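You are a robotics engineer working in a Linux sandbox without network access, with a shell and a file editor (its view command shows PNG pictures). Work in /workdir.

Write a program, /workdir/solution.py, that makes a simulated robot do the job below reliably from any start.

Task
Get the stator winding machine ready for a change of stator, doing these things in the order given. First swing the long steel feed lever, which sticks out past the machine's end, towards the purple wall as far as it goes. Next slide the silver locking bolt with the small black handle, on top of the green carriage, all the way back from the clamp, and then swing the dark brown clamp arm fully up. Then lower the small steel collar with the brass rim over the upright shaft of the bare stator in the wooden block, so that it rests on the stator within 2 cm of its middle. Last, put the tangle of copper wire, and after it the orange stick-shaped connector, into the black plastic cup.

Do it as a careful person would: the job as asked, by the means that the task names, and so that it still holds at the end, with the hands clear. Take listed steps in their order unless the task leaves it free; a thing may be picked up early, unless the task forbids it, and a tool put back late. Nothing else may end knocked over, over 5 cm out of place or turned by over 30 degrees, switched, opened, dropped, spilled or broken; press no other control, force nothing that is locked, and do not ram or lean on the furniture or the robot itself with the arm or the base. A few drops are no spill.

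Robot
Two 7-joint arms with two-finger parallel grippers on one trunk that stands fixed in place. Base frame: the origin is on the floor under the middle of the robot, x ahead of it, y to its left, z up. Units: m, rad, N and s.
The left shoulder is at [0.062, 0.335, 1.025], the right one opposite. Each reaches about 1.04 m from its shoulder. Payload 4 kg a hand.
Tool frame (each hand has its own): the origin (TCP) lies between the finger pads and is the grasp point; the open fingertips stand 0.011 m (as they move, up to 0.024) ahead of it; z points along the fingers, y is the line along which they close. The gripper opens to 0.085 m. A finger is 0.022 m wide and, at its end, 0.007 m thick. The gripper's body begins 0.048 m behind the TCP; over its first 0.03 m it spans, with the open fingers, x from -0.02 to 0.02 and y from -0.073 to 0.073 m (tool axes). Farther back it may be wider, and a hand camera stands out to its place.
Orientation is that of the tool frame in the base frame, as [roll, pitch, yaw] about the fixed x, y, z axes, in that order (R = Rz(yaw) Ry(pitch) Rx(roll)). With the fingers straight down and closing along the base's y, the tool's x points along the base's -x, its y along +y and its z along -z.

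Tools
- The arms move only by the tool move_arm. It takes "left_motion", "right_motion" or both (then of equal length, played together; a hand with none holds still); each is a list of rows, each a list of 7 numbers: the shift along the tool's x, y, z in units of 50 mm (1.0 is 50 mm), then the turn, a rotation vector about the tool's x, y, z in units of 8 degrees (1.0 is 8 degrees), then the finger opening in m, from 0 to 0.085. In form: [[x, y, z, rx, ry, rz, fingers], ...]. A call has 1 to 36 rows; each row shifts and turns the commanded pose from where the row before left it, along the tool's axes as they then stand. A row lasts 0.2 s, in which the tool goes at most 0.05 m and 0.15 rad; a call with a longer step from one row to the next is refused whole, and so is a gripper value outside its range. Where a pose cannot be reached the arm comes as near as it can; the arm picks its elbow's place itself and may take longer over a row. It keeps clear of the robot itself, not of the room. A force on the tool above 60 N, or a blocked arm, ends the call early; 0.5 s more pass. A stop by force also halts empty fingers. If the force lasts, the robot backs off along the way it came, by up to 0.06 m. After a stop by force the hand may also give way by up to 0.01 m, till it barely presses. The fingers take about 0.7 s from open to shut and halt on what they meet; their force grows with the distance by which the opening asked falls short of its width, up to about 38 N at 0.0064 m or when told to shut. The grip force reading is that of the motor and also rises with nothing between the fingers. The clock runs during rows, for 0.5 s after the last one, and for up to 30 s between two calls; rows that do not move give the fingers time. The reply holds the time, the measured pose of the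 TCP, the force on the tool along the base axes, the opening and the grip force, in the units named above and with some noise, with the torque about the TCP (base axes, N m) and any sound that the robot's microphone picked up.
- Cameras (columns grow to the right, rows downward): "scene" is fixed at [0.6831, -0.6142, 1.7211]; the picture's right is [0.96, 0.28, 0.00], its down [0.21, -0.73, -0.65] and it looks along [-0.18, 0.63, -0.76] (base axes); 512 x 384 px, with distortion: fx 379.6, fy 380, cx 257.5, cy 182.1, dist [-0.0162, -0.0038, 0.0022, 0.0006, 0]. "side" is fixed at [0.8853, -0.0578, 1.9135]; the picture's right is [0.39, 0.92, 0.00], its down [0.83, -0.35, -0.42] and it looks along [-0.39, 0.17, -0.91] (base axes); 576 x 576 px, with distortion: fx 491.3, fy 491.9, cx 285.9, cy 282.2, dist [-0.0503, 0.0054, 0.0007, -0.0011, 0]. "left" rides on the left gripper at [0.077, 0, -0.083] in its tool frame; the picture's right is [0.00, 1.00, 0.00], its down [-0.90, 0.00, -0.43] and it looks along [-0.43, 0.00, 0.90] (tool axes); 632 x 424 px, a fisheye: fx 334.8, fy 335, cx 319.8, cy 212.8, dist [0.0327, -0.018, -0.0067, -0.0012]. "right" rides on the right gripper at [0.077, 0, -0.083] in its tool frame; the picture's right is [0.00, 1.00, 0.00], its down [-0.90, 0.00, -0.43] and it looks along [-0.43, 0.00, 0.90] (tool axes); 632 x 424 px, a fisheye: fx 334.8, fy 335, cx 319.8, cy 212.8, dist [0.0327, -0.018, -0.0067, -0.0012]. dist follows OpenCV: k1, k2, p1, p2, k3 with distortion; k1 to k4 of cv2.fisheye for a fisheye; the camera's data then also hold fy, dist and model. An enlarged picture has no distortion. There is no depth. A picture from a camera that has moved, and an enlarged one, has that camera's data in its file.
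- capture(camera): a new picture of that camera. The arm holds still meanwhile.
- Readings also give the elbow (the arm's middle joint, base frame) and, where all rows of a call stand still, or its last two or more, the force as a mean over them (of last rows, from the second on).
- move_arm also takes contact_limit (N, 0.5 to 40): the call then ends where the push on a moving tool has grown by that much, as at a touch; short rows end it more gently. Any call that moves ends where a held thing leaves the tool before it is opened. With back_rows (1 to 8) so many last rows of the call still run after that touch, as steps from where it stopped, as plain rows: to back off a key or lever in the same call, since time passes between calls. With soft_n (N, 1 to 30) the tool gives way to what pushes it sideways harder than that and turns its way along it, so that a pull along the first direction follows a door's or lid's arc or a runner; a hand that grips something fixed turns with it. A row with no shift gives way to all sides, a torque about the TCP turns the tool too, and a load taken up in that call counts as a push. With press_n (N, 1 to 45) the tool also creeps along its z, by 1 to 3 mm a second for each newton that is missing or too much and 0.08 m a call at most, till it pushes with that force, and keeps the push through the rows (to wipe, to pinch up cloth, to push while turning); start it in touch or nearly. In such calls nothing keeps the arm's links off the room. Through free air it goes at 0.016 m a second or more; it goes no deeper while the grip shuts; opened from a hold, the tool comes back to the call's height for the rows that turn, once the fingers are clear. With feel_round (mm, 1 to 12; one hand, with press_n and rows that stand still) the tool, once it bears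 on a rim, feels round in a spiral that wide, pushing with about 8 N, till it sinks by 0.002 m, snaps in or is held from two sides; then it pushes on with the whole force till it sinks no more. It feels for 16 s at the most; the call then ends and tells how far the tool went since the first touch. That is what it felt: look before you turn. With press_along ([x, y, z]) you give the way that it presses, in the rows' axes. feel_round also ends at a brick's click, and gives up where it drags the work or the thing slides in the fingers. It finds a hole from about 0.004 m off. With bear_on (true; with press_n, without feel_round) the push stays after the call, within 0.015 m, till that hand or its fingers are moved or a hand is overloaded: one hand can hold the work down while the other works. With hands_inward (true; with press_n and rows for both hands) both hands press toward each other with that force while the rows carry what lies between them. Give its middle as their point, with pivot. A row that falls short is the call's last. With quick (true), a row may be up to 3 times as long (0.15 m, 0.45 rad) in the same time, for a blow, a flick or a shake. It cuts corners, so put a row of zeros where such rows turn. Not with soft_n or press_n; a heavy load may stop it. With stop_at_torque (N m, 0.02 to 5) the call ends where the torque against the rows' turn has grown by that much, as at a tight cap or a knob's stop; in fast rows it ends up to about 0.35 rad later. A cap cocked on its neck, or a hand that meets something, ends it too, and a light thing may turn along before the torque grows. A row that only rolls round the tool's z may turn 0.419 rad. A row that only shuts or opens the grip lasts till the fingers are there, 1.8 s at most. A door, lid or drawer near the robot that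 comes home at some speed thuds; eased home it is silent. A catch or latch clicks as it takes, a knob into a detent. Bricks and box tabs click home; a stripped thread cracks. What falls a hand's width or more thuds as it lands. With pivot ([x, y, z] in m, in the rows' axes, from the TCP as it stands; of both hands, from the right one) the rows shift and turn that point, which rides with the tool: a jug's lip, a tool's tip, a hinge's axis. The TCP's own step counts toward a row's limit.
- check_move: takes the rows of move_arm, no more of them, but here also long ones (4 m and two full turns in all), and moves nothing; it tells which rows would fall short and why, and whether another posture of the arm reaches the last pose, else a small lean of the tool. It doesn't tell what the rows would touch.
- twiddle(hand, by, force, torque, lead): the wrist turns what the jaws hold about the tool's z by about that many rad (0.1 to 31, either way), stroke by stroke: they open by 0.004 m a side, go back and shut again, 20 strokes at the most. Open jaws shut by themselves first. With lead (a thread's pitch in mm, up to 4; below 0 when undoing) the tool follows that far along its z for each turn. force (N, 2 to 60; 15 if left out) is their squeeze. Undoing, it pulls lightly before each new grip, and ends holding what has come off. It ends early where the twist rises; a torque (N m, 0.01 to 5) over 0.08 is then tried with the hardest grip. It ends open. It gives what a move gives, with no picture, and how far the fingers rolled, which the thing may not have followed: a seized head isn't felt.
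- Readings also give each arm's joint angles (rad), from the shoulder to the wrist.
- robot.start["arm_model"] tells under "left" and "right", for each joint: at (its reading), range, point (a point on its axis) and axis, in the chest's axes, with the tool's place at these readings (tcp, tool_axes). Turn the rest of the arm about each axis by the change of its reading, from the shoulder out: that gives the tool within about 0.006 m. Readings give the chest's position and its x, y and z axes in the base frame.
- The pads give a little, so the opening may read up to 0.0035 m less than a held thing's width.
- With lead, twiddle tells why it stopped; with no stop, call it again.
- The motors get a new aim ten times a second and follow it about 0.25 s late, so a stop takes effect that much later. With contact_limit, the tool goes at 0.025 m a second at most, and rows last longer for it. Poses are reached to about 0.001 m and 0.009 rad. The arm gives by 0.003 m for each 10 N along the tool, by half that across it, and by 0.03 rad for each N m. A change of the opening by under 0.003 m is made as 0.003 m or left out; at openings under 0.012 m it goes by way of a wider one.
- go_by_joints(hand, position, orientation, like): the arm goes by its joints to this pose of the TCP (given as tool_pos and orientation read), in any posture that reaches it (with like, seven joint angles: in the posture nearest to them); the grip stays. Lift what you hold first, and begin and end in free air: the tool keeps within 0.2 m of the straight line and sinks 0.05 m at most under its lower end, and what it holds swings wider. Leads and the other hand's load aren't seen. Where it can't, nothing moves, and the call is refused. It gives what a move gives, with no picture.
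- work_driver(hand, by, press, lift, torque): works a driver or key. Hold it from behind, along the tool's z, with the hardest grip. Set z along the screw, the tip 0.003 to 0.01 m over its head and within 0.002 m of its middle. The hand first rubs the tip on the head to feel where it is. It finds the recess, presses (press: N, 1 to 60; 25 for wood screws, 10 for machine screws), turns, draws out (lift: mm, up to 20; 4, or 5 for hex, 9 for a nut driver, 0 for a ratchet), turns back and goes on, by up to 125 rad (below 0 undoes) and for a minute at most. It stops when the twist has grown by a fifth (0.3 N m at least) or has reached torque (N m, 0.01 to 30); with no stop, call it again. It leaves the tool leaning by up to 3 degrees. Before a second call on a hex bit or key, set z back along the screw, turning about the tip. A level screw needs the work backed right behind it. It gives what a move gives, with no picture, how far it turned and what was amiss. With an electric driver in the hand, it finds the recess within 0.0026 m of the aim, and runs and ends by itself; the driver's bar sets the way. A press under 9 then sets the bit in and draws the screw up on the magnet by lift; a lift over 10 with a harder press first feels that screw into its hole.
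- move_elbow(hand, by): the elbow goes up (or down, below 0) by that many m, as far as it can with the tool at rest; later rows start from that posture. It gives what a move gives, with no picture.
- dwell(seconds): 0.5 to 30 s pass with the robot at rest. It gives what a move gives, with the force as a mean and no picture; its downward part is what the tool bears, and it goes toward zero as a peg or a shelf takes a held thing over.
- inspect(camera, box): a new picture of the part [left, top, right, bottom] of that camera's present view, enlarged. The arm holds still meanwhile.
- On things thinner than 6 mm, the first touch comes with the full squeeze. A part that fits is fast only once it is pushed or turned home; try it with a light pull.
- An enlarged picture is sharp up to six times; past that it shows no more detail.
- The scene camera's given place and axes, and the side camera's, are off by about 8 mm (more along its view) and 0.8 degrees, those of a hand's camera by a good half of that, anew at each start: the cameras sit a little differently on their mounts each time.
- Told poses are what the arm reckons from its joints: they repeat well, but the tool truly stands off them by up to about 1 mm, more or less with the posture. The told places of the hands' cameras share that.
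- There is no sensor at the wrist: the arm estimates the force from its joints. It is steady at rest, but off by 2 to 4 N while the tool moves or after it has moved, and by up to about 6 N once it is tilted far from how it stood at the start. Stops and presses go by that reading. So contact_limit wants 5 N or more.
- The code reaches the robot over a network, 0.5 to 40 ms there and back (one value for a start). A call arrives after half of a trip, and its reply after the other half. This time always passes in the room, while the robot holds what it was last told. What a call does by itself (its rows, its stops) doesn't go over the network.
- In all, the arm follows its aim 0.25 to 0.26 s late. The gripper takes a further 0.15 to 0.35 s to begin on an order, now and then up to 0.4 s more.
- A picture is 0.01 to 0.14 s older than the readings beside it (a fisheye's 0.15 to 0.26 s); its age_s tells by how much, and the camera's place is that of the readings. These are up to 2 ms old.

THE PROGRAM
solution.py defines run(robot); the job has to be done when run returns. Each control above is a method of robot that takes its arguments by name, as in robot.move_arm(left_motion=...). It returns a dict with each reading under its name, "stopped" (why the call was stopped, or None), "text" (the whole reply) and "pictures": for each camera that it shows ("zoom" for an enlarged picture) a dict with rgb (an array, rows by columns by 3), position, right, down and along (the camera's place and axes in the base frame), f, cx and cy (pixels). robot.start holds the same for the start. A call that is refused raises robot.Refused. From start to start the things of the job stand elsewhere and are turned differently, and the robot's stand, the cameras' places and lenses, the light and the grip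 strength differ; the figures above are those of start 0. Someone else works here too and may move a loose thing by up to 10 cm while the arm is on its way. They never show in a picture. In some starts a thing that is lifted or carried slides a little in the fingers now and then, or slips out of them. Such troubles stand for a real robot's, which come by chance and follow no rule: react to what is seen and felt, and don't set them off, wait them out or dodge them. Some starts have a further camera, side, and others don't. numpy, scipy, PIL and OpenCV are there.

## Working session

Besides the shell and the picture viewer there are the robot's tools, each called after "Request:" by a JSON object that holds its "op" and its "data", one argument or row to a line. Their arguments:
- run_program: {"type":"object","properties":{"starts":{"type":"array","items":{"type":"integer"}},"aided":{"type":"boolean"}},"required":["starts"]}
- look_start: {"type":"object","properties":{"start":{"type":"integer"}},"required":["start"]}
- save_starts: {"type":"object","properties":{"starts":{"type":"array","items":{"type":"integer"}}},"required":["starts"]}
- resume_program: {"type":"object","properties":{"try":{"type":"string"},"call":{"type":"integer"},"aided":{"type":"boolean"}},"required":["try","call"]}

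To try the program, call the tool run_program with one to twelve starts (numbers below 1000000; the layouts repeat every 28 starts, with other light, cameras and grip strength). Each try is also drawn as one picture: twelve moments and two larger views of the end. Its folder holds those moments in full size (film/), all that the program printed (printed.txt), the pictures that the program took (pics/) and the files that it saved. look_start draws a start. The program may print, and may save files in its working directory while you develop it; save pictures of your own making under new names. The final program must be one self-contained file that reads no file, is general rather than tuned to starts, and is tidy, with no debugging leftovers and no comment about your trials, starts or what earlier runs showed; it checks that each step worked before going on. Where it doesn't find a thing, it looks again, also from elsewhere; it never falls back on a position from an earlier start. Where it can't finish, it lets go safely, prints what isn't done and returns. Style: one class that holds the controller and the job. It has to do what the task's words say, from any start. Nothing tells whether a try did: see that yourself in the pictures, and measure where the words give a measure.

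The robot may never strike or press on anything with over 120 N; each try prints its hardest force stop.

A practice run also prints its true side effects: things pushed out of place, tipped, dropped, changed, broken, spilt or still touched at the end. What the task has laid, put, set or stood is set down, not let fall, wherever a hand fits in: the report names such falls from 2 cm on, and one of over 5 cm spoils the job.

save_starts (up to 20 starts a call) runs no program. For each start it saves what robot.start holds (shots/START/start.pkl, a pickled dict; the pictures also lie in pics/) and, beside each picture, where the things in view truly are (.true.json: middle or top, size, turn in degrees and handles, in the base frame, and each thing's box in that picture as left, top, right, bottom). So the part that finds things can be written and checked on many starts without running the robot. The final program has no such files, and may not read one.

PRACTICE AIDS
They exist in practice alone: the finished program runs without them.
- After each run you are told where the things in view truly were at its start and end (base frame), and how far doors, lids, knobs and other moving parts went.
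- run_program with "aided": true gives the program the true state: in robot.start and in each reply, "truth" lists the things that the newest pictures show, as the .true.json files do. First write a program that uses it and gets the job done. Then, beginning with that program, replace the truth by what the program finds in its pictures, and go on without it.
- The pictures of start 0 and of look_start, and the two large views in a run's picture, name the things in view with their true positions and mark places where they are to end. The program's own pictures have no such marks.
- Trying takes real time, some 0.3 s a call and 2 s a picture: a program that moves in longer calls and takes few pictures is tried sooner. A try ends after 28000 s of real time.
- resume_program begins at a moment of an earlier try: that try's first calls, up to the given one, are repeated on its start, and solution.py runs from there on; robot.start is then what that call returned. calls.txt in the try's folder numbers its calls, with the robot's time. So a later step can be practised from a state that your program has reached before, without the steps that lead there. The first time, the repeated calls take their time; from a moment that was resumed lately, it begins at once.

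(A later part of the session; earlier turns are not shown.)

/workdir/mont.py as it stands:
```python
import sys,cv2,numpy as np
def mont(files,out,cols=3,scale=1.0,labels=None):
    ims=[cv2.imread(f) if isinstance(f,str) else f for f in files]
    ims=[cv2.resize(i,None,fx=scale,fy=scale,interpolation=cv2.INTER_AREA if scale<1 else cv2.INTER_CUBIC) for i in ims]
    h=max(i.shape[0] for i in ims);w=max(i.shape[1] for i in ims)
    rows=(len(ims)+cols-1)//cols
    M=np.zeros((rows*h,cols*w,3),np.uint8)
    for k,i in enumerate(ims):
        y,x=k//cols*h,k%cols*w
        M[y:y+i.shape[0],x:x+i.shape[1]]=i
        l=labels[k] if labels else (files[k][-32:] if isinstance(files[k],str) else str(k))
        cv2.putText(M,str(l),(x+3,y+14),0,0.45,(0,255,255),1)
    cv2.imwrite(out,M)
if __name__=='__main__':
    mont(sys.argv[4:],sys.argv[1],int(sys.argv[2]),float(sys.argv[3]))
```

Request:
{"op": "run_program", "data": {
  "starts": [142,144,145,146,147,148,149,150,151,153]
}}

```text
start 142: the program ran to its end; ended at 409 s after 207 calls; force stops 0; side effects: none; picture: runs/061_start142/film.png
truly, at the start (base frame, m): feed lever middle [0.6, -0.178, 0.932], turned to 56.0 degrees (shut 0.0, open 56.0); clamp locking bolt middle [0.876, 0.159, 1.04], slid to 0.055 (shut 0.0, open 0.055); shaft clamp middle [0.914, 0.208, 1.025], turned to -0.0 degrees (shut 0.0, open 115.0); shaft spacer collar middle [0.733, 0.096, 0.865], turned -45.0 degrees; bare stator middle [0.581, 0.001, 0.981], turned -45.0 degrees; copper wire wad middle [0.722, 0.213, 0.855], turned -45.0 degrees; canopy black top [0.669, 0.124, 0.854], turned -45.0 degrees; orange lead connector middle [0.609, -0.167, 0.856], turned -45.0 degrees; wooden stator stand middle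 [0.581, 0.001, 0.9], turned 45.0 degrees; fan canopy middle [0.669, 0.124, 0.87], turned -45.0 degrees
truly, at the end (base frame, m): feed lever middle [0.673, -0.264, 0.932], turned to -0.0 degrees (shut 0.0, open 56.0); clamp locking bolt middle [0.788, 0.071, 1.04], slid to 0.0 (shut 0.0, open 0.055); shaft clamp middle [0.828, 0.122, 1.045], turned to 115.0 degrees (shut 0.0, open 115.0); shaft spacer collar middle [0.581, 0.001, 0.993], turned -55.0 degrees; bare stator middle [0.581, 0.001, 0.981], turned -45.0 degrees; copper wire wad middle [0.668, 0.125, 0.859], turned -9.0 degrees; canopy black top [0.669, 0.124, 0.854], turned -45.0 degrees; orange lead connector middle [0.675, 0.122, 0.871], turned -50.0 degrees
truly, parts that move: feed lever turns from 0 (shut) to 56 (open) degrees: 56 at the start, -0 to 56 on the way, -0 at the end; clamp locking bolt slides from 0 (shut) to 55 (open) mm: 55 at the start, -0 to 55 on the way, 0 at the end; shaft clamp turns from 0 (shut) to 115 (open) degrees: -0 at the start, -0 to 115 on the way, 115 at the end; stator slide slides from 0 (shut) to 70 (open) mm: 70 at the start, -0 to 70 on the way, -0 at the end; winding flyer turns from 0 (shut) to 360 (open) degrees: 0 at the start, 0 to 0 on the way, 0 at the end; green inch button slides from 0 (shut) to 4 (open) mm: -0 at the start, -0 to -0 on the way, -0 at the end

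start 144: the program ran to its end; ended at 599 s after 321 calls; force stops 0; side effects: none; picture: runs/061_start144/film.png
truly, at the start (base frame, m): feed lever middle [0.6, -0.178, 0.932], turned to 56.0 degrees (shut 0.0, open 56.0); clamp locking bolt middle [0.876, 0.16, 1.04], slid to 0.055 (shut 0.0, open 0.055); shaft clamp middle [0.914, 0.208, 1.025], turned to -0.0 degrees (shut 0.0, open 115.0); shaft spacer collar middle [0.716, 0.08, 0.865], turned -45.0 degrees; bare stator middle [0.564, -0.015, 0.981], turned -45.0 degrees; copper wire wad middle [0.694, 0.175, 0.855], turned -17.0 degrees; canopy black top [0.653, 0.108, 0.854], turned -45.0 degrees; orange lead connector middle [0.609, -0.167, 0.856], turned -45.0 degrees; wooden stator stand middle [0.564, -0.015, 0.9], turned 45.0 degrees; fan canopy middle [0.653, 0.108, 0.87], turned -45.0 degrees
truly, at the end (base frame, m): feed lever middle [0.673, -0.264, 0.932], turned to -0.0 degrees (shut 0.0, open 56.0); clamp locking bolt middle [0.788, 0.071, 1.04], slid to 0.0 (shut 0.0, open 0.055); shaft clamp middle [0.828, 0.122, 1.045], turned to 115.0 degrees (shut 0.0, open 115.0); shaft spacer collar middle [0.564, -0.015, 0.993], turned -57.0 degrees; bare stator middle [0.564, -0.015, 0.981], turned -45.0 degrees; copper wire wad middle [0.652, 0.11, 0.859], turned -104.0 degrees; canopy black top [0.65, 0.11, 0.854], turned -44.0 degrees; orange lead connector middle [0.651, 0.108, 0.871], turned -62.0 degrees
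truly, parts that move: feed lever turns from 0 (shut) to 56 (open) degrees: 56 at the start, -0 to 56 on the way, -0 at the end; clamp locking bolt slides from 0 (shut) to 55 (open) mm: 55 at the start, -0 to 55 on the way, 0 at the end; shaft clamp turns from 0 (shut) to 115 (open) degrees: -0 at the start, -0 to 115 on the way, 115 at the end; stator slide slides from 0 (shut) to 70 (open) mm: 70 at the start, -0 to 70 on the way, -0 at the end; winding flyer turns from 0 (shut) to 360 (open) degrees: 0 at the start, 0 to 0 on the way, 0 at the end

start 145: the program ran to its end; ended at 426 s after 214 calls; force stops 0; side effects: none; picture: runs/061_start145/film.png
truly, at the start (base frame, m): feed lever middle [0.635, -0.142, 0.932], turned to 56.0 degrees (shut 0.0, open 56.0); clamp locking bolt middle [0.912, 0.195, 1.04], slid to 0.055 (shut 0.0, open 0.055); shaft clamp middle [0.949, 0.243, 1.025], turned to -0.0 degrees (shut 0.0, open 115.0); shaft spacer collar middle [0.763, 0.127, 0.865], turned -45.0 degrees; bare stator middle [0.611, 0.031, 0.981], turned -45.0 degrees; copper wire wad middle [0.752, 0.244, 0.855], turned -45.0 degrees; canopy black top [0.699, 0.155, 0.854], turned -45.0 degrees; orange lead connector middle [0.644, -0.132, 0.856], turned -45.0 degrees; wooden stator stand middle [0.611, 0.031, 0.9], turned 45.0 degrees; fan canopy middle [0.699, 0.155, 0.87], turned -45.0 degrees
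truly, at the end (base frame, m): feed lever middle [0.709, -0.228, 0.932], turned to 0.0 degrees (shut 0.0, open 56.0); clamp locking bolt middle [0.823, 0.107, 1.04], slid to 0.0 (shut 0.0, open 0.055); shaft clamp middle [0.864, 0.158, 1.045], turned to 115.0 degrees (shut 0.0, open 115.0); shaft spacer collar middle [0.611, 0.032, 0.993], turned -51.0 degrees; bare stator middle [0.611, 0.031, 0.981], turned -45.0 degrees; copper wire wad middle [0.684, 0.147, 0.859], turned -33.0 degrees; canopy black top [0.699, 0.155, 0.854], turned -45.0 degrees; orange lead connector middle [0.693, 0.157, 0.871], turned -103.0 degrees
truly, parts that move: feed lever turns from 0 (shut) to 56 (open) degrees: 56 at the start, -0 to 56 on the way, 0 at the end; clamp locking bolt slides from 0 (shut) to 55 (open) mm: 55 at the start, -0 to 55 on the way, 0 at the end; shaft clamp turns from 0 (shut) to 115 (open) degrees: -0 at the start, -0 to 115 on the way, 115 at the end; stator slide slides from 0 (shut) to 70 (open) mm: 70 at the start, -0 to 70 on the way, 0 at the end; winding flyer turns from 0 (shut) to 360 (open) degrees: 0 at the start, 0 to 0 on the way, 0 at the end; green inch button slides from 0 (shut) to 4 (open) mm: -0 at the start, -0 to -0 on the way, -0 at the end

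start 146: the program ran to its end; ended at 416 s after 209 calls; force stops 0; side effects: none; picture: runs/061_start146/film.png
truly, at the start (base frame, m): feed lever middle [0.565, -0.142, 0.932], turned to 56.0 degrees (shut 0.0, open 56.0); clamp locking bolt middle [0.841, 0.195, 1.04], slid to 0.055 (shut 0.0, open 0.055); shaft clamp middle [0.879, 0.243, 1.025], turned to -0.0 degrees (shut 0.0, open 115.0); shaft spacer collar middle [0.694, 0.129, 0.865], turned -45.0 degrees; bare stator middle [0.542, 0.033, 0.981], turned -45.0 degrees; copper wire wad middle [0.678, 0.239, 0.855], turned 50.0 degrees; canopy black top [0.631, 0.157, 0.854], turned -45.0 degrees; orange lead connector middle [0.573, -0.132, 0.856], turned -45.0 degrees; wooden stator stand middle [0.542, 0.033, 0.9], turned 45.0 degrees; fan canopy middle [0.631, 0.157, 0.87], turned -45.0 degrees
truly, at the end (base frame, m): feed lever middle [0.638, -0.228, 0.932], turned to -0.0 degrees (shut 0.0, open 56.0); clamp locking bolt middle [0.752, 0.107, 1.04], slid to 0.0 (shut 0.0, open 0.055); shaft clamp middle [0.793, 0.158, 1.045], turned to 115.0 degrees (shut 0.0, open 115.0); shaft spacer collar middle [0.542, 0.033, 0.993], turned -55.0 degrees; bare stator middle [0.542, 0.033, 0.981], turned -45.0 degrees; copper wire wad middle [0.633, 0.157, 0.859], turned 1.0 degrees; canopy black top [0.631, 0.157, 0.854], turned -45.0 degrees; orange lead connector middle [0.638, 0.15, 0.871], turned -43.0 degrees
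truly, parts that move: feed lever turns from 0 (shut) to 56 (open) degrees: 56 at the start, -0 to 56 on the way, -0 at the end; clamp locking bolt slides from 0 (shut) to 55 (open) mm: 55 at the start, -0 to 55 on the way, 0 at the end; shaft clamp turns from 0 (shut) to 115 (open) degrees: -0 at the start, -0 to 115 on the way, 115 at the end; stator slide slides from 0 (shut) to 70 (open) mm: 70 at the start, -0 to 70 on the way, -0 at the end; winding flyer turns from 0 (shut) to 360 (open) degrees: 0 at the start, 0 to 0 on the way, 0 at the end

start 147: the program ran to its end; ended at 435 s after 236 calls; force stops 0; side effects: none; picture: runs/061_start147/film.png
truly, at the start (base frame, m): feed lever middle [0.565, -0.142, 0.932], turned to 56.0 degrees (shut 0.0, open 56.0); clamp locking bolt middle [0.841, 0.195, 1.04], slid to 0.055 (shut 0.0, open 0.055); shaft clamp middle [0.879, 0.243, 1.025], turned to -0.0 degrees (shut 0.0, open 115.0); shaft spacer collar middle [0.69, 0.125, 0.865], turned -45.0 degrees; bare stator middle [0.538, 0.029, 0.981], turned -45.0 degrees; copper wire wad middle [0.66, 0.242, 0.855], turned -105.0 degrees; canopy black top [0.626, 0.153, 0.854], turned -45.0 degrees; orange lead connector middle [0.573, -0.132, 0.856], turned -45.0 degrees; wooden stator stand middle [0.538, 0.029, 0.9], turned 45.0 degrees; fan canopy middle [0.626, 0.153, 0.87], turned -45.0 degrees
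truly, at the end (base frame, m): feed lever middle [0.638, -0.228, 0.932], turned to -0.0 degrees (shut 0.0, open 56.0); clamp locking bolt middle [0.752, 0.107, 1.04], slid to 0.0 (shut 0.0, open 0.055); shaft clamp middle [0.793, 0.158, 1.045], turned to 115.0 degrees (shut 0.0, open 115.0); shaft spacer collar middle [0.538, 0.029, 0.993], turned 23.0 degrees; bare stator middle [0.538, 0.029, 0.981], turned -45.0 degrees; copper wire wad middle [0.626, 0.155, 0.859], turned -25.0 degrees; canopy black top [0.626, 0.153, 0.854], turned -45.0 degrees; orange lead connector middle [0.628, 0.155, 0.871], turned -51.0 degrees
truly, parts that move: feed lever turns from 0 (shut) to 56 (open) degrees: 56 at the start, -0 to 56 on the way, -0 at the end; clamp locking bolt slides from 0 (shut) to 55 (open) mm: 55 at the start, -0 to 55 on the way, 0 at the end; shaft clamp turns from 0 (shut) to 115 (open) degrees: -0 at the start, -0 to 115 on the way, 115 at the end; stator slide slides from 0 (shut) to 70 (open) mm: 70 at the start, -0 to 70 on the way, -0 at the end; winding flyer turns from 0 (shut) to 360 (open) degrees: 0 at the start, 0 to 0 on the way, 0 at the end

start 148: the program ran to its end; ended at 371 s after 177 calls; force stops 0; side effects: none; picture: runs/061_start148/film.png
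truly, at the start (base frame, m): feed lever middle [0.565, -0.142, 0.932], turned to 56.0 degrees (shut 0.0, open 56.0); clamp locking bolt middle [0.841, 0.195, 1.04], slid to 0.055 (shut 0.0, open 0.055); shaft clamp middle [0.879, 0.243, 1.025], turned to -0.0 degrees (shut 0.0, open 115.0); shaft spacer collar middle [0.683, 0.088, 0.865], turned -45.0 degrees; bare stator middle [0.531, -0.008, 0.981], turned -45.0 degrees; copper wire wad middle [0.67, 0.244, 0.855], turned -167.0 degrees; canopy black top [0.619, 0.116, 0.854], turned -45.0 degrees; orange lead connector middle [0.573, -0.132, 0.856], turned -45.0 degrees; wooden stator stand middle [0.531, -0.008, 0.9], turned 45.0 degrees; fan canopy middle [0.619, 0.116, 0.87], turned -45.0 degrees
truly, at the end (base frame, m): feed lever middle [0.638, -0.228, 0.932], turned to -0.0 degrees (shut 0.0, open 56.0); clamp locking bolt middle [0.752, 0.107, 1.04], slid to 0.0 (shut 0.0, open 0.055); shaft clamp middle [0.793, 0.158, 1.045], turned to 115.0 degrees (shut 0.0, open 115.0); shaft spacer collar middle [0.531, -0.008, 0.993], turned 36.0 degrees; bare stator middle [0.531, -0.008, 0.981], turned -45.0 degrees; copper wire wad middle [0.621, 0.117, 0.859], turned 143.0 degrees; canopy black top [0.619, 0.116, 0.854], turned -45.0 degrees; orange lead connector middle [0.618, 0.118, 0.871], turned -13.0 degrees
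truly, parts that move: feed lever turns from 0 (shut) to 56 (open) degrees: 56 at the start, -0 to 56 on the way, -0 at the end; clamp locking bolt slides from 0 (shut) to 55 (open) mm: 55 at the start, -0 to 55 on the way, 0 at the end; shaft clamp turns from 0 (shut) to 115 (open) degrees: -0 at the start, -0 to 115 on the way, 115 at the end; stator slide slides from 0 (shut) to 70 (open) mm: 70 at the start, -0 to 70 on the way, -0 at the end; winding flyer turns from 0 (shut) to 360 (open) degrees: 0 at the start, 0 to 0 on the way, 0 at the end

start 149: the program ran to its end; ended at 448 s after 243 calls; force stops 0; side effects: none; picture: runs/061_start149/film.png
truly, at the start (base frame, m): feed lever middle [0.6, -0.107, 0.932], turned to 56.0 degrees (shut 0.0, open 56.0); clamp locking bolt middle [0.876, 0.23, 1.04], slid to 0.055 (shut 0.0, open 0.055); shaft clamp middle [0.914, 0.278, 1.025], turned to -0.0 degrees (shut 0.0, open 115.0); shaft spacer collar middle [0.73, 0.165, 0.865], turned -45.0 degrees; bare stator middle [0.578, 0.069, 0.981], turned -45.0 degrees; copper wire wad middle [0.72, 0.281, 0.855], turned -45.0 degrees; canopy black top [0.667, 0.193, 0.854], turned -45.0 degrees; orange lead connector middle [0.609, -0.097, 0.856], turned -45.0 degrees; wooden stator stand middle [0.578, 0.069, 0.9], turned 45.0 degrees
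truly, at the end (base frame, m): feed lever middle [0.673, -0.193, 0.932], turned to -0.0 degrees (shut 0.0, open 56.0); clamp locking bolt middle [0.788, 0.142, 1.04], slid to 0.0 (shut 0.0, open 0.055); shaft clamp middle [0.828, 0.193, 1.045], turned to 115.0 degrees (shut 0.0, open 115.0); shaft spacer collar middle [0.579, 0.069, 0.993], turned -50.0 degrees; bare stator middle [0.578, 0.069, 0.981], turned -45.0 degrees; copper wire wad middle [0.665, 0.192, 0.859], turned -2.0 degrees; canopy black top [0.667, 0.193, 0.854], turned -45.0 degrees; orange lead connector middle [0.667, 0.191, 0.871], turned -108.0 degrees
truly, parts that move: feed lever turns from 0 (shut) to 56 (open) degrees: 56 at the start, -0 to 56 on the way, -0 at the end; clamp locking bolt slides from 0 (shut) to 55 (open) mm: 55 at the start, -0 to 55 on the way, 0 at the end; shaft clamp turns from 0 (shut) to 115 (open) degrees: -0 at the start, -0 to 115 on the way, 115 at the end; stator slide slides from 0 (shut) to 70 (open) mm: 70 at the start, -0 to 70 on the way, -0 at the end; winding flyer turns from 0 (shut) to 360 (open) degrees: 0 at the start, 0 to 0 on the way, 0 at the end; green inch button slides from 0 (shut) to 4 (open) mm: -0 at the start, -0 to -0 on the way, -0 at the end

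start 150: the program ran to its end; ended at 616 s after 304 calls; force stops 0; side effects: none; picture: runs/061_start150/film.png
truly, at the start (base frame, m): feed lever middle [0.635, -0.142, 0.932], turned to 56.0 degrees (shut 0.0, open 56.0); clamp locking bolt middle [0.912, 0.195, 1.04], slid to 0.055 (shut 0.0, open 0.055); shaft clamp middle [0.949, 0.243, 1.025], turned to -0.0 degrees (shut 0.0, open 115.0); shaft spacer collar middle [0.751, 0.082, 0.865], turned -24.0 degrees; bare stator middle [0.612, 0.033, 0.981], turned -45.0 degrees; copper wire wad middle [0.754, 0.245, 0.855], turned -45.0 degrees; canopy black top [0.701, 0.157, 0.854], turned -45.0 degrees; orange lead connector middle [0.644, -0.132, 0.856], turned -45.0 degrees; wooden stator stand middle [0.612, 0.033, 0.9], turned 45.0 degrees
truly, at the end (base frame, m): feed lever middle [0.709, -0.228, 0.932], turned to 0.0 degrees (shut 0.0, open 56.0); clamp locking bolt middle [0.823, 0.107, 1.04], slid to 0.0 (shut 0.0, open 0.055); shaft clamp middle [0.864, 0.158, 1.045], turned to 115.0 degrees (shut 0.0, open 115.0); shaft spacer collar middle [0.612, 0.033, 0.993], turned 19.0 degrees; bare stator middle [0.612, 0.033, 0.981], turned -45.0 degrees; copper wire wad middle [0.713, 0.151, 0.859], turned -121.0 degrees; canopy black top [0.698, 0.154, 0.854], turned -45.0 degrees; orange lead connector middle [0.696, 0.158, 0.863], turned -60.0 degrees
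truly, parts that move: feed lever turns from 0 (shut) to 56 (open) degrees: 56 at the start, -0 to 56 on the way, 0 at the end; clamp locking bolt slides from 0 (shut) to 55 (open) mm: 55 at the start, -0 to 55 on the way, 0 at the end; shaft clamp turns from 0 (shut) to 115 (open) degrees: -0 at the start, -0 to 115 on the way, 115 at the end; stator slide slides from 0 (shut) to 70 (open) mm: 70 at the start, -0 to 70 on the way, 0 at the end; winding flyer turns from 0 (shut) to 360 (open) degrees: 0 at the start, 0 to 0 on the way, 0 at the end; green inch button slides from 0 (shut) to 4 (open) mm: -0 at the start, -0 to -0 on the way, -0 at the end

start 151: the program ran to its end; ended at 1311 s after 678 calls; force stops 0; side effects: canopy black was pushed out of place; picture: runs/061_start151/film.png
truly, at the start (base frame, m): feed lever middle [0.529, -0.178, 0.932], turned to 56.0 degrees (shut 0.0, open 56.0); clamp locking bolt middle [0.806, 0.159, 1.04], slid to 0.055 (shut 0.0, open 0.055); shaft clamp middle [0.843, 0.208, 1.025], turned to -0.0 degrees (shut 0.0, open 115.0); shaft spacer collar middle [0.665, 0.099, 0.865], turned -45.0 degrees; bare stator middle [0.513, 0.004, 0.981], turned -45.0 degrees; copper wire wad middle [0.653, 0.214, 0.855], turned -45.0 degrees; canopy black top [0.601, 0.127, 0.854], turned -45.0 degrees; orange lead connector middle [0.538, -0.167, 0.856], turned -45.0 degrees; wooden stator stand middle [0.513, 0.004, 0.9], turned 45.0 degrees; fan canopy middle [0.601, 0.127, 0.87], turned -45.0 degrees
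truly, at the end (base frame, m): feed lever middle [0.603, -0.264, 0.932], turned to -0.0 degrees (shut 0.0, open 56.0); clamp locking bolt middle [0.717, 0.071, 1.04], slid to 0.0 (shut 0.0, open 0.055); shaft clamp middle [0.758, 0.122, 1.045], turned to 115.0 degrees (shut 0.0, open 115.0); shaft spacer collar middle [0.514, 0.002, 0.993], turned -103.0 degrees; bare stator middle [0.514, 0.002, 0.981], turned -45.0 degrees; copper wire wad middle [0.636, 0.2, 0.855], turned -44.0 degrees; canopy black top [0.478, -0.044, 0.972], turned -35.0 degrees; orange lead connector middle [0.538, -0.167, 0.856], turned -45.0 degrees
truly, parts that move: feed lever turns from 0 (shut) to 56 (open) degrees: 56 at the start, -0 to 56 on the way, -0 at the end; clamp locking bolt slides from 0 (shut) to 55 (open) mm: 55 at the start, -0 to 55 on the way, 0 at the end; shaft clamp turns from 0 (shut) to 115 (open) degrees: -0 at the start, -0 to 115 on the way, 115 at the end; stator slide slides from 0 (shut) to 70 (open) mm: 70 at the start, -0 to 70 on the way, -0 at the end; winding flyer turns from 0 (shut) to 360 (open) degrees: 0 at the start, 0 to 0 on the way, 0 at the end; green inch button slides from 0 (shut) to 4 (open) mm: -0 at the start, -0 to -0 on the way, -0 at the end
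Stopped: the cup can't be found. Not done: put the wire in the cup; put the connector in the cup.

start 153: the program ran to its end; ended at 407 s after 206 calls; force stops 0; side effects: none; picture: runs/061_start153/film.png
truly, at the start (base frame, m): feed lever middle [0.565, -0.142, 0.932], turned to 56.0 degrees (shut 0.0, open 56.0); clamp locking bolt middle [0.841, 0.195, 1.04], slid to 0.055 (shut 0.0, open 0.055); shaft clamp middle [0.879, 0.243, 1.025], turned to -0.0 degrees (shut 0.0, open 115.0); shaft spacer collar middle [0.675, 0.076, 0.865], turned 44.0 degrees; bare stator middle [0.542, 0.033, 0.981], turned -45.0 degrees; copper wire wad middle [0.683, 0.245, 0.855], turned -45.0 degrees; canopy black top [0.63, 0.156, 0.854], turned -45.0 degrees; orange lead connector middle [0.573, -0.132, 0.856], turned -45.0 degrees; wooden stator stand middle [0.542, 0.033, 0.9], turned 45.0 degrees; fan canopy middle [0.63, 0.156, 0.87], turned -45.0 degrees
truly, at the end (base frame, m): feed lever middle [0.638, -0.229, 0.932], turned to -0.0 degrees (shut 0.0, open 56.0); clamp locking bolt middle [0.753, 0.106, 1.04], slid to 0.0 (shut 0.0, open 0.055); shaft clamp middle [0.793, 0.157, 1.045], turned to 115.0 degrees (shut 0.0, open 115.0); shaft spacer collar middle [0.542, 0.032, 0.993], turned 110.0 degrees; bare stator middle [0.542, 0.033, 0.981], turned -45.0 degrees; copper wire wad middle [0.629, 0.155, 0.859], turned -11.0 degrees; canopy black top [0.63, 0.156, 0.854], turned -45.0 degrees; orange lead connector middle [0.63, 0.156, 0.871], turned -114.0 degrees
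truly, parts that move: feed lever turns from 0 (shut) to 56 (open) degrees: 56 at the start, -0 to 56 on the way, -0 at the end; clamp locking bolt slides from 0 (shut) to 55 (open) mm: 55 at the start, -0 to 55 on the way, 0 at the end; shaft clamp turns from 0 (shut) to 115 (open) degrees: -0 at the start, -0 to 115 on the way, 115 at the end; stator slide slides from 0 (shut) to 70 (open) mm: 70 at the start, -0 to 70 on the way, -0 at the end; winding flyer turns from 0 (shut) to 360 (open) degrees: 0 at the start, 0 to 0 on the way, 0 at the end; green inch button slides from 0 (shut) to 4 (open) mm: -0 at the start, -0 to -0 on the way, -0 at the end
```

View /workdir/runs/061_start151/film.png

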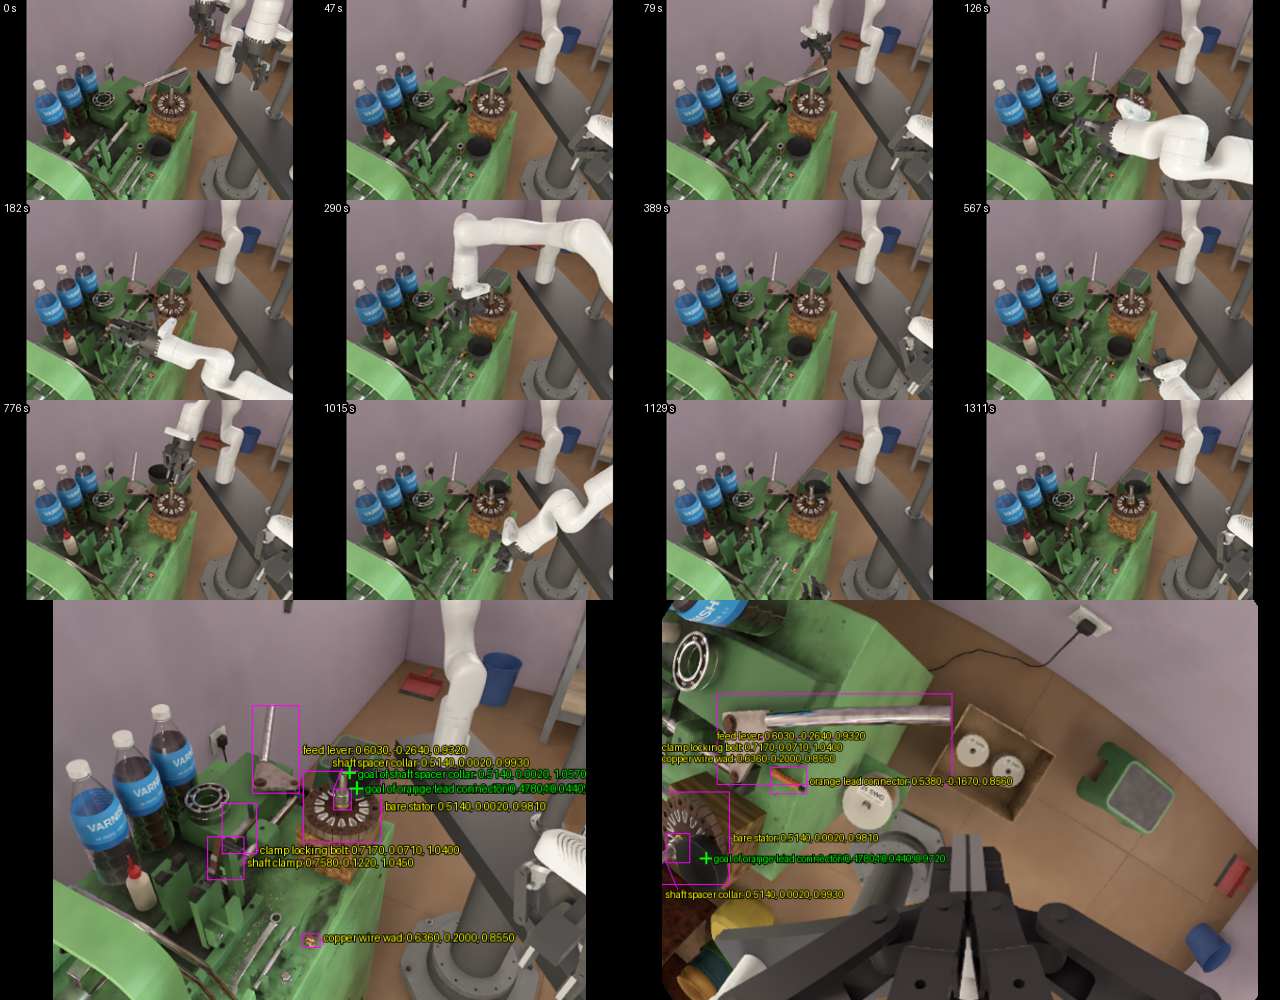

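```bash
cd /workdir; cat pm.py; ls runs/061_start151; ls runs/061_start151/pics | wc -l; sed -n 100,135p runs/061_start151/calls.txt | cut -c1-160
```

```text
# pm.py run first_call last_call [cols scale stride] : montage of captures between calls
import sys,glob,json,os
from mont import mont
r=sys.argv[1];a,b=int(sys.argv[2]),int(sys.argv[3])
cols=int(sys.argv[4]) if len(sys.argv)>4 else 5; sc=float(sys.argv[5]) if len(sys.argv)>5 else 0.4; st=int(sys.argv[6]) if len(sys.argv)>6 else 1
caps=[l.split() for l in open(f'runs/{r}/calls.txt') if 'capture' in l]
fs=sorted(f for f in glob.glob(f'runs/{r}/pics/*.png') if not os.path.basename(f).startswith('000'))
fs.sort(key=lambda f:int(os.path.basename(f).split('_')[0]))
assert len(fs)==len(caps),(len(fs),len(caps))
sel=[(f,c) for f,c in zip(fs,caps) if a<=int(c[0])<=b][::st]
for f,c in sel:
    j=json.load(open(f[:-4]+'.json'));print(c[0],c[1],os.path.basename(f),j['position'],j['along'])
mont([f for f,c in sel],'v/m.png',cols,sc,[c[0]+' '+os.path.basename(f) for f,c in sel])
calls.txt
film
film.png
pics
printed.txt
solution.py
276
100 236.5 s move_arm
101 237.6 s dwell
102 237.6 s capture
103 242.8 s move_arm
104 243.8 s dwell
105 243.8 s capture
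106 247.4 s move_arm
107 248.4 s dwell
108 248.4 s capture
109 251.4 s move_arm
110 252.4 s dwell
111 252.4 s capture
112 258.6 s move_arm
113 259.6 s dwell
114 259.6 s capture
115 262.4 s move_arm
116 263.4 s dwell
117 263.4 s capture
118 269.0 s move_arm
119 270.0 s dwell
120 270.0 s capture
121 290.4 s move_arm
122 296.9 s move_arm
123 297.9 s dwell
124 298.0 s capture
125 299.6 s move_arm
126 302.3 s move_arm
127 303.3 s dwell
128 303.4 s capture
129 305.2 s move_arm
130 306.0 s move_arm
131 306.7 s move_arm
132 309.3 s move_arm
133 310.4 s move_arm
134 312.7 s move_arm
135 313.9 s move_arm
```

```bash
cd /workdir; python3 pm.py 061_start151 100 420 10 0.3 2 > /dev/null; grep -n "capture" runs/061_start151/calls.txt | awk '$2>700 && $2<830' | cut -d: -f2 | tr '\n' ';'
```

```text
(no output)
```

View /workdir/v/m.png

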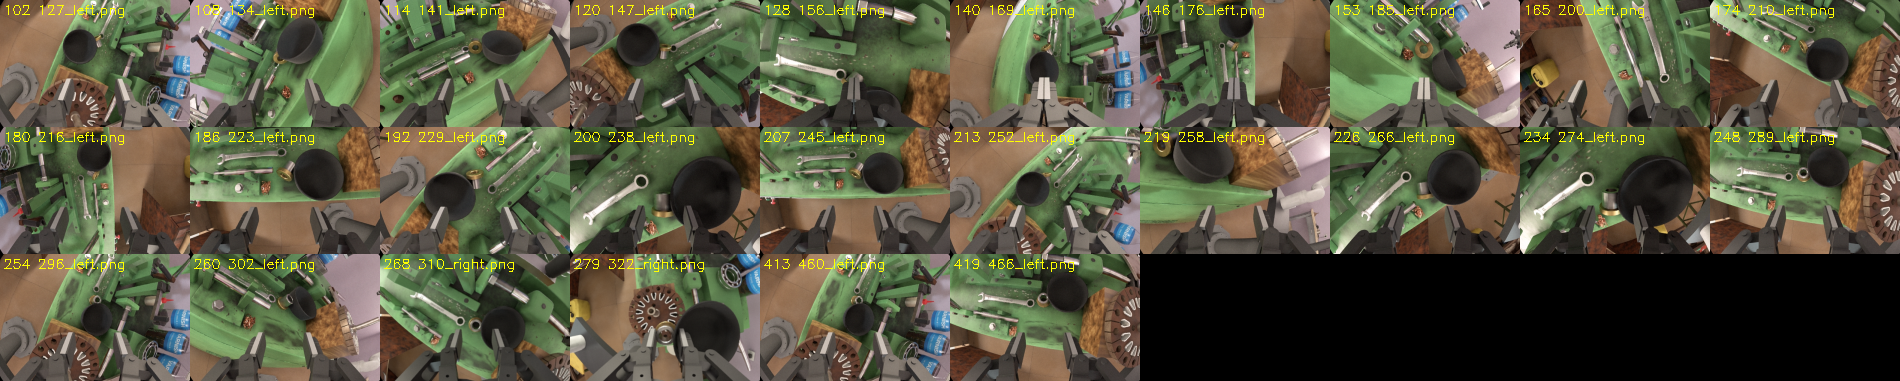

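```bash
cd /workdir && md5sum solution.py good3/solution.py && ls runs | tail -20 && wc -l p_*.py solution.py && cat pm.py
```

```text
f326f825c7e4fd3322a18a78818c2400  solution.py
f326f825c7e4fd3322a18a78818c2400  good3/solution.py
059_start118
059_start119
059_start120
059_start121
059_start122
059_start123
059_start124
059_start125
060_start134
060_start135
061_start142
061_start144
061_start145
061_start146
061_start147
061_start148
061_start149
061_start150
061_start151
061_start153
    88 p_dev.py
   204 p_find.py
   339 p_head.py
   310 p_head_push.py
    27 p_init.py
   320 p_job.py
   174 p_job_old.py
   134 p_move.py
   106 p_move_old.py
   355 p_plan.py
   180 p_plan_old.py
   264 p_plan_push.py
   319 p_see.py
    82 p_see0.py
  1702 solution.py
  4604 total
# pm.py run first_call last_call [cols scale stride] : montage of captures between calls
import sys,glob,json,os
from mont import mont
r=sys.argv[1];a,b=int(sys.argv[2]),int(sys.argv[3])
cols=int(sys.argv[4]) if len(sys.argv)>4 else 5; sc=float(sys.argv[5]) if len(sys.argv)>5 else 0.4; st=int(sys.argv[6]) if len(sys.argv)>6 else 1
caps=[l.split() for l in open(f'runs/{r}/calls.txt') if 'capture' in l]
fs=sorted(f for f in glob.glob(f'runs/{r}/pics/*.png') if not os.path.basename(f).startswith('000'))
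fs.sort(key=lambda f:int(os.path.basename(f).split('_')[0]))
assert len(fs)==len(caps),(len(fs),len(caps))
sel=[(f,c) for f,c in zip(fs,caps) if a<=int(c[0])<=b][::st]
for f,c in sel:
    j=json.load(open(f[:-4]+'.json'));print(c[0],c[1],os.path.basename(f),j['position'],j['along'])
mont([f for f,c in sel],'v/m.png',cols,sc,[c[0]+' '+os.path.basename(f) for f,c in sel])
```

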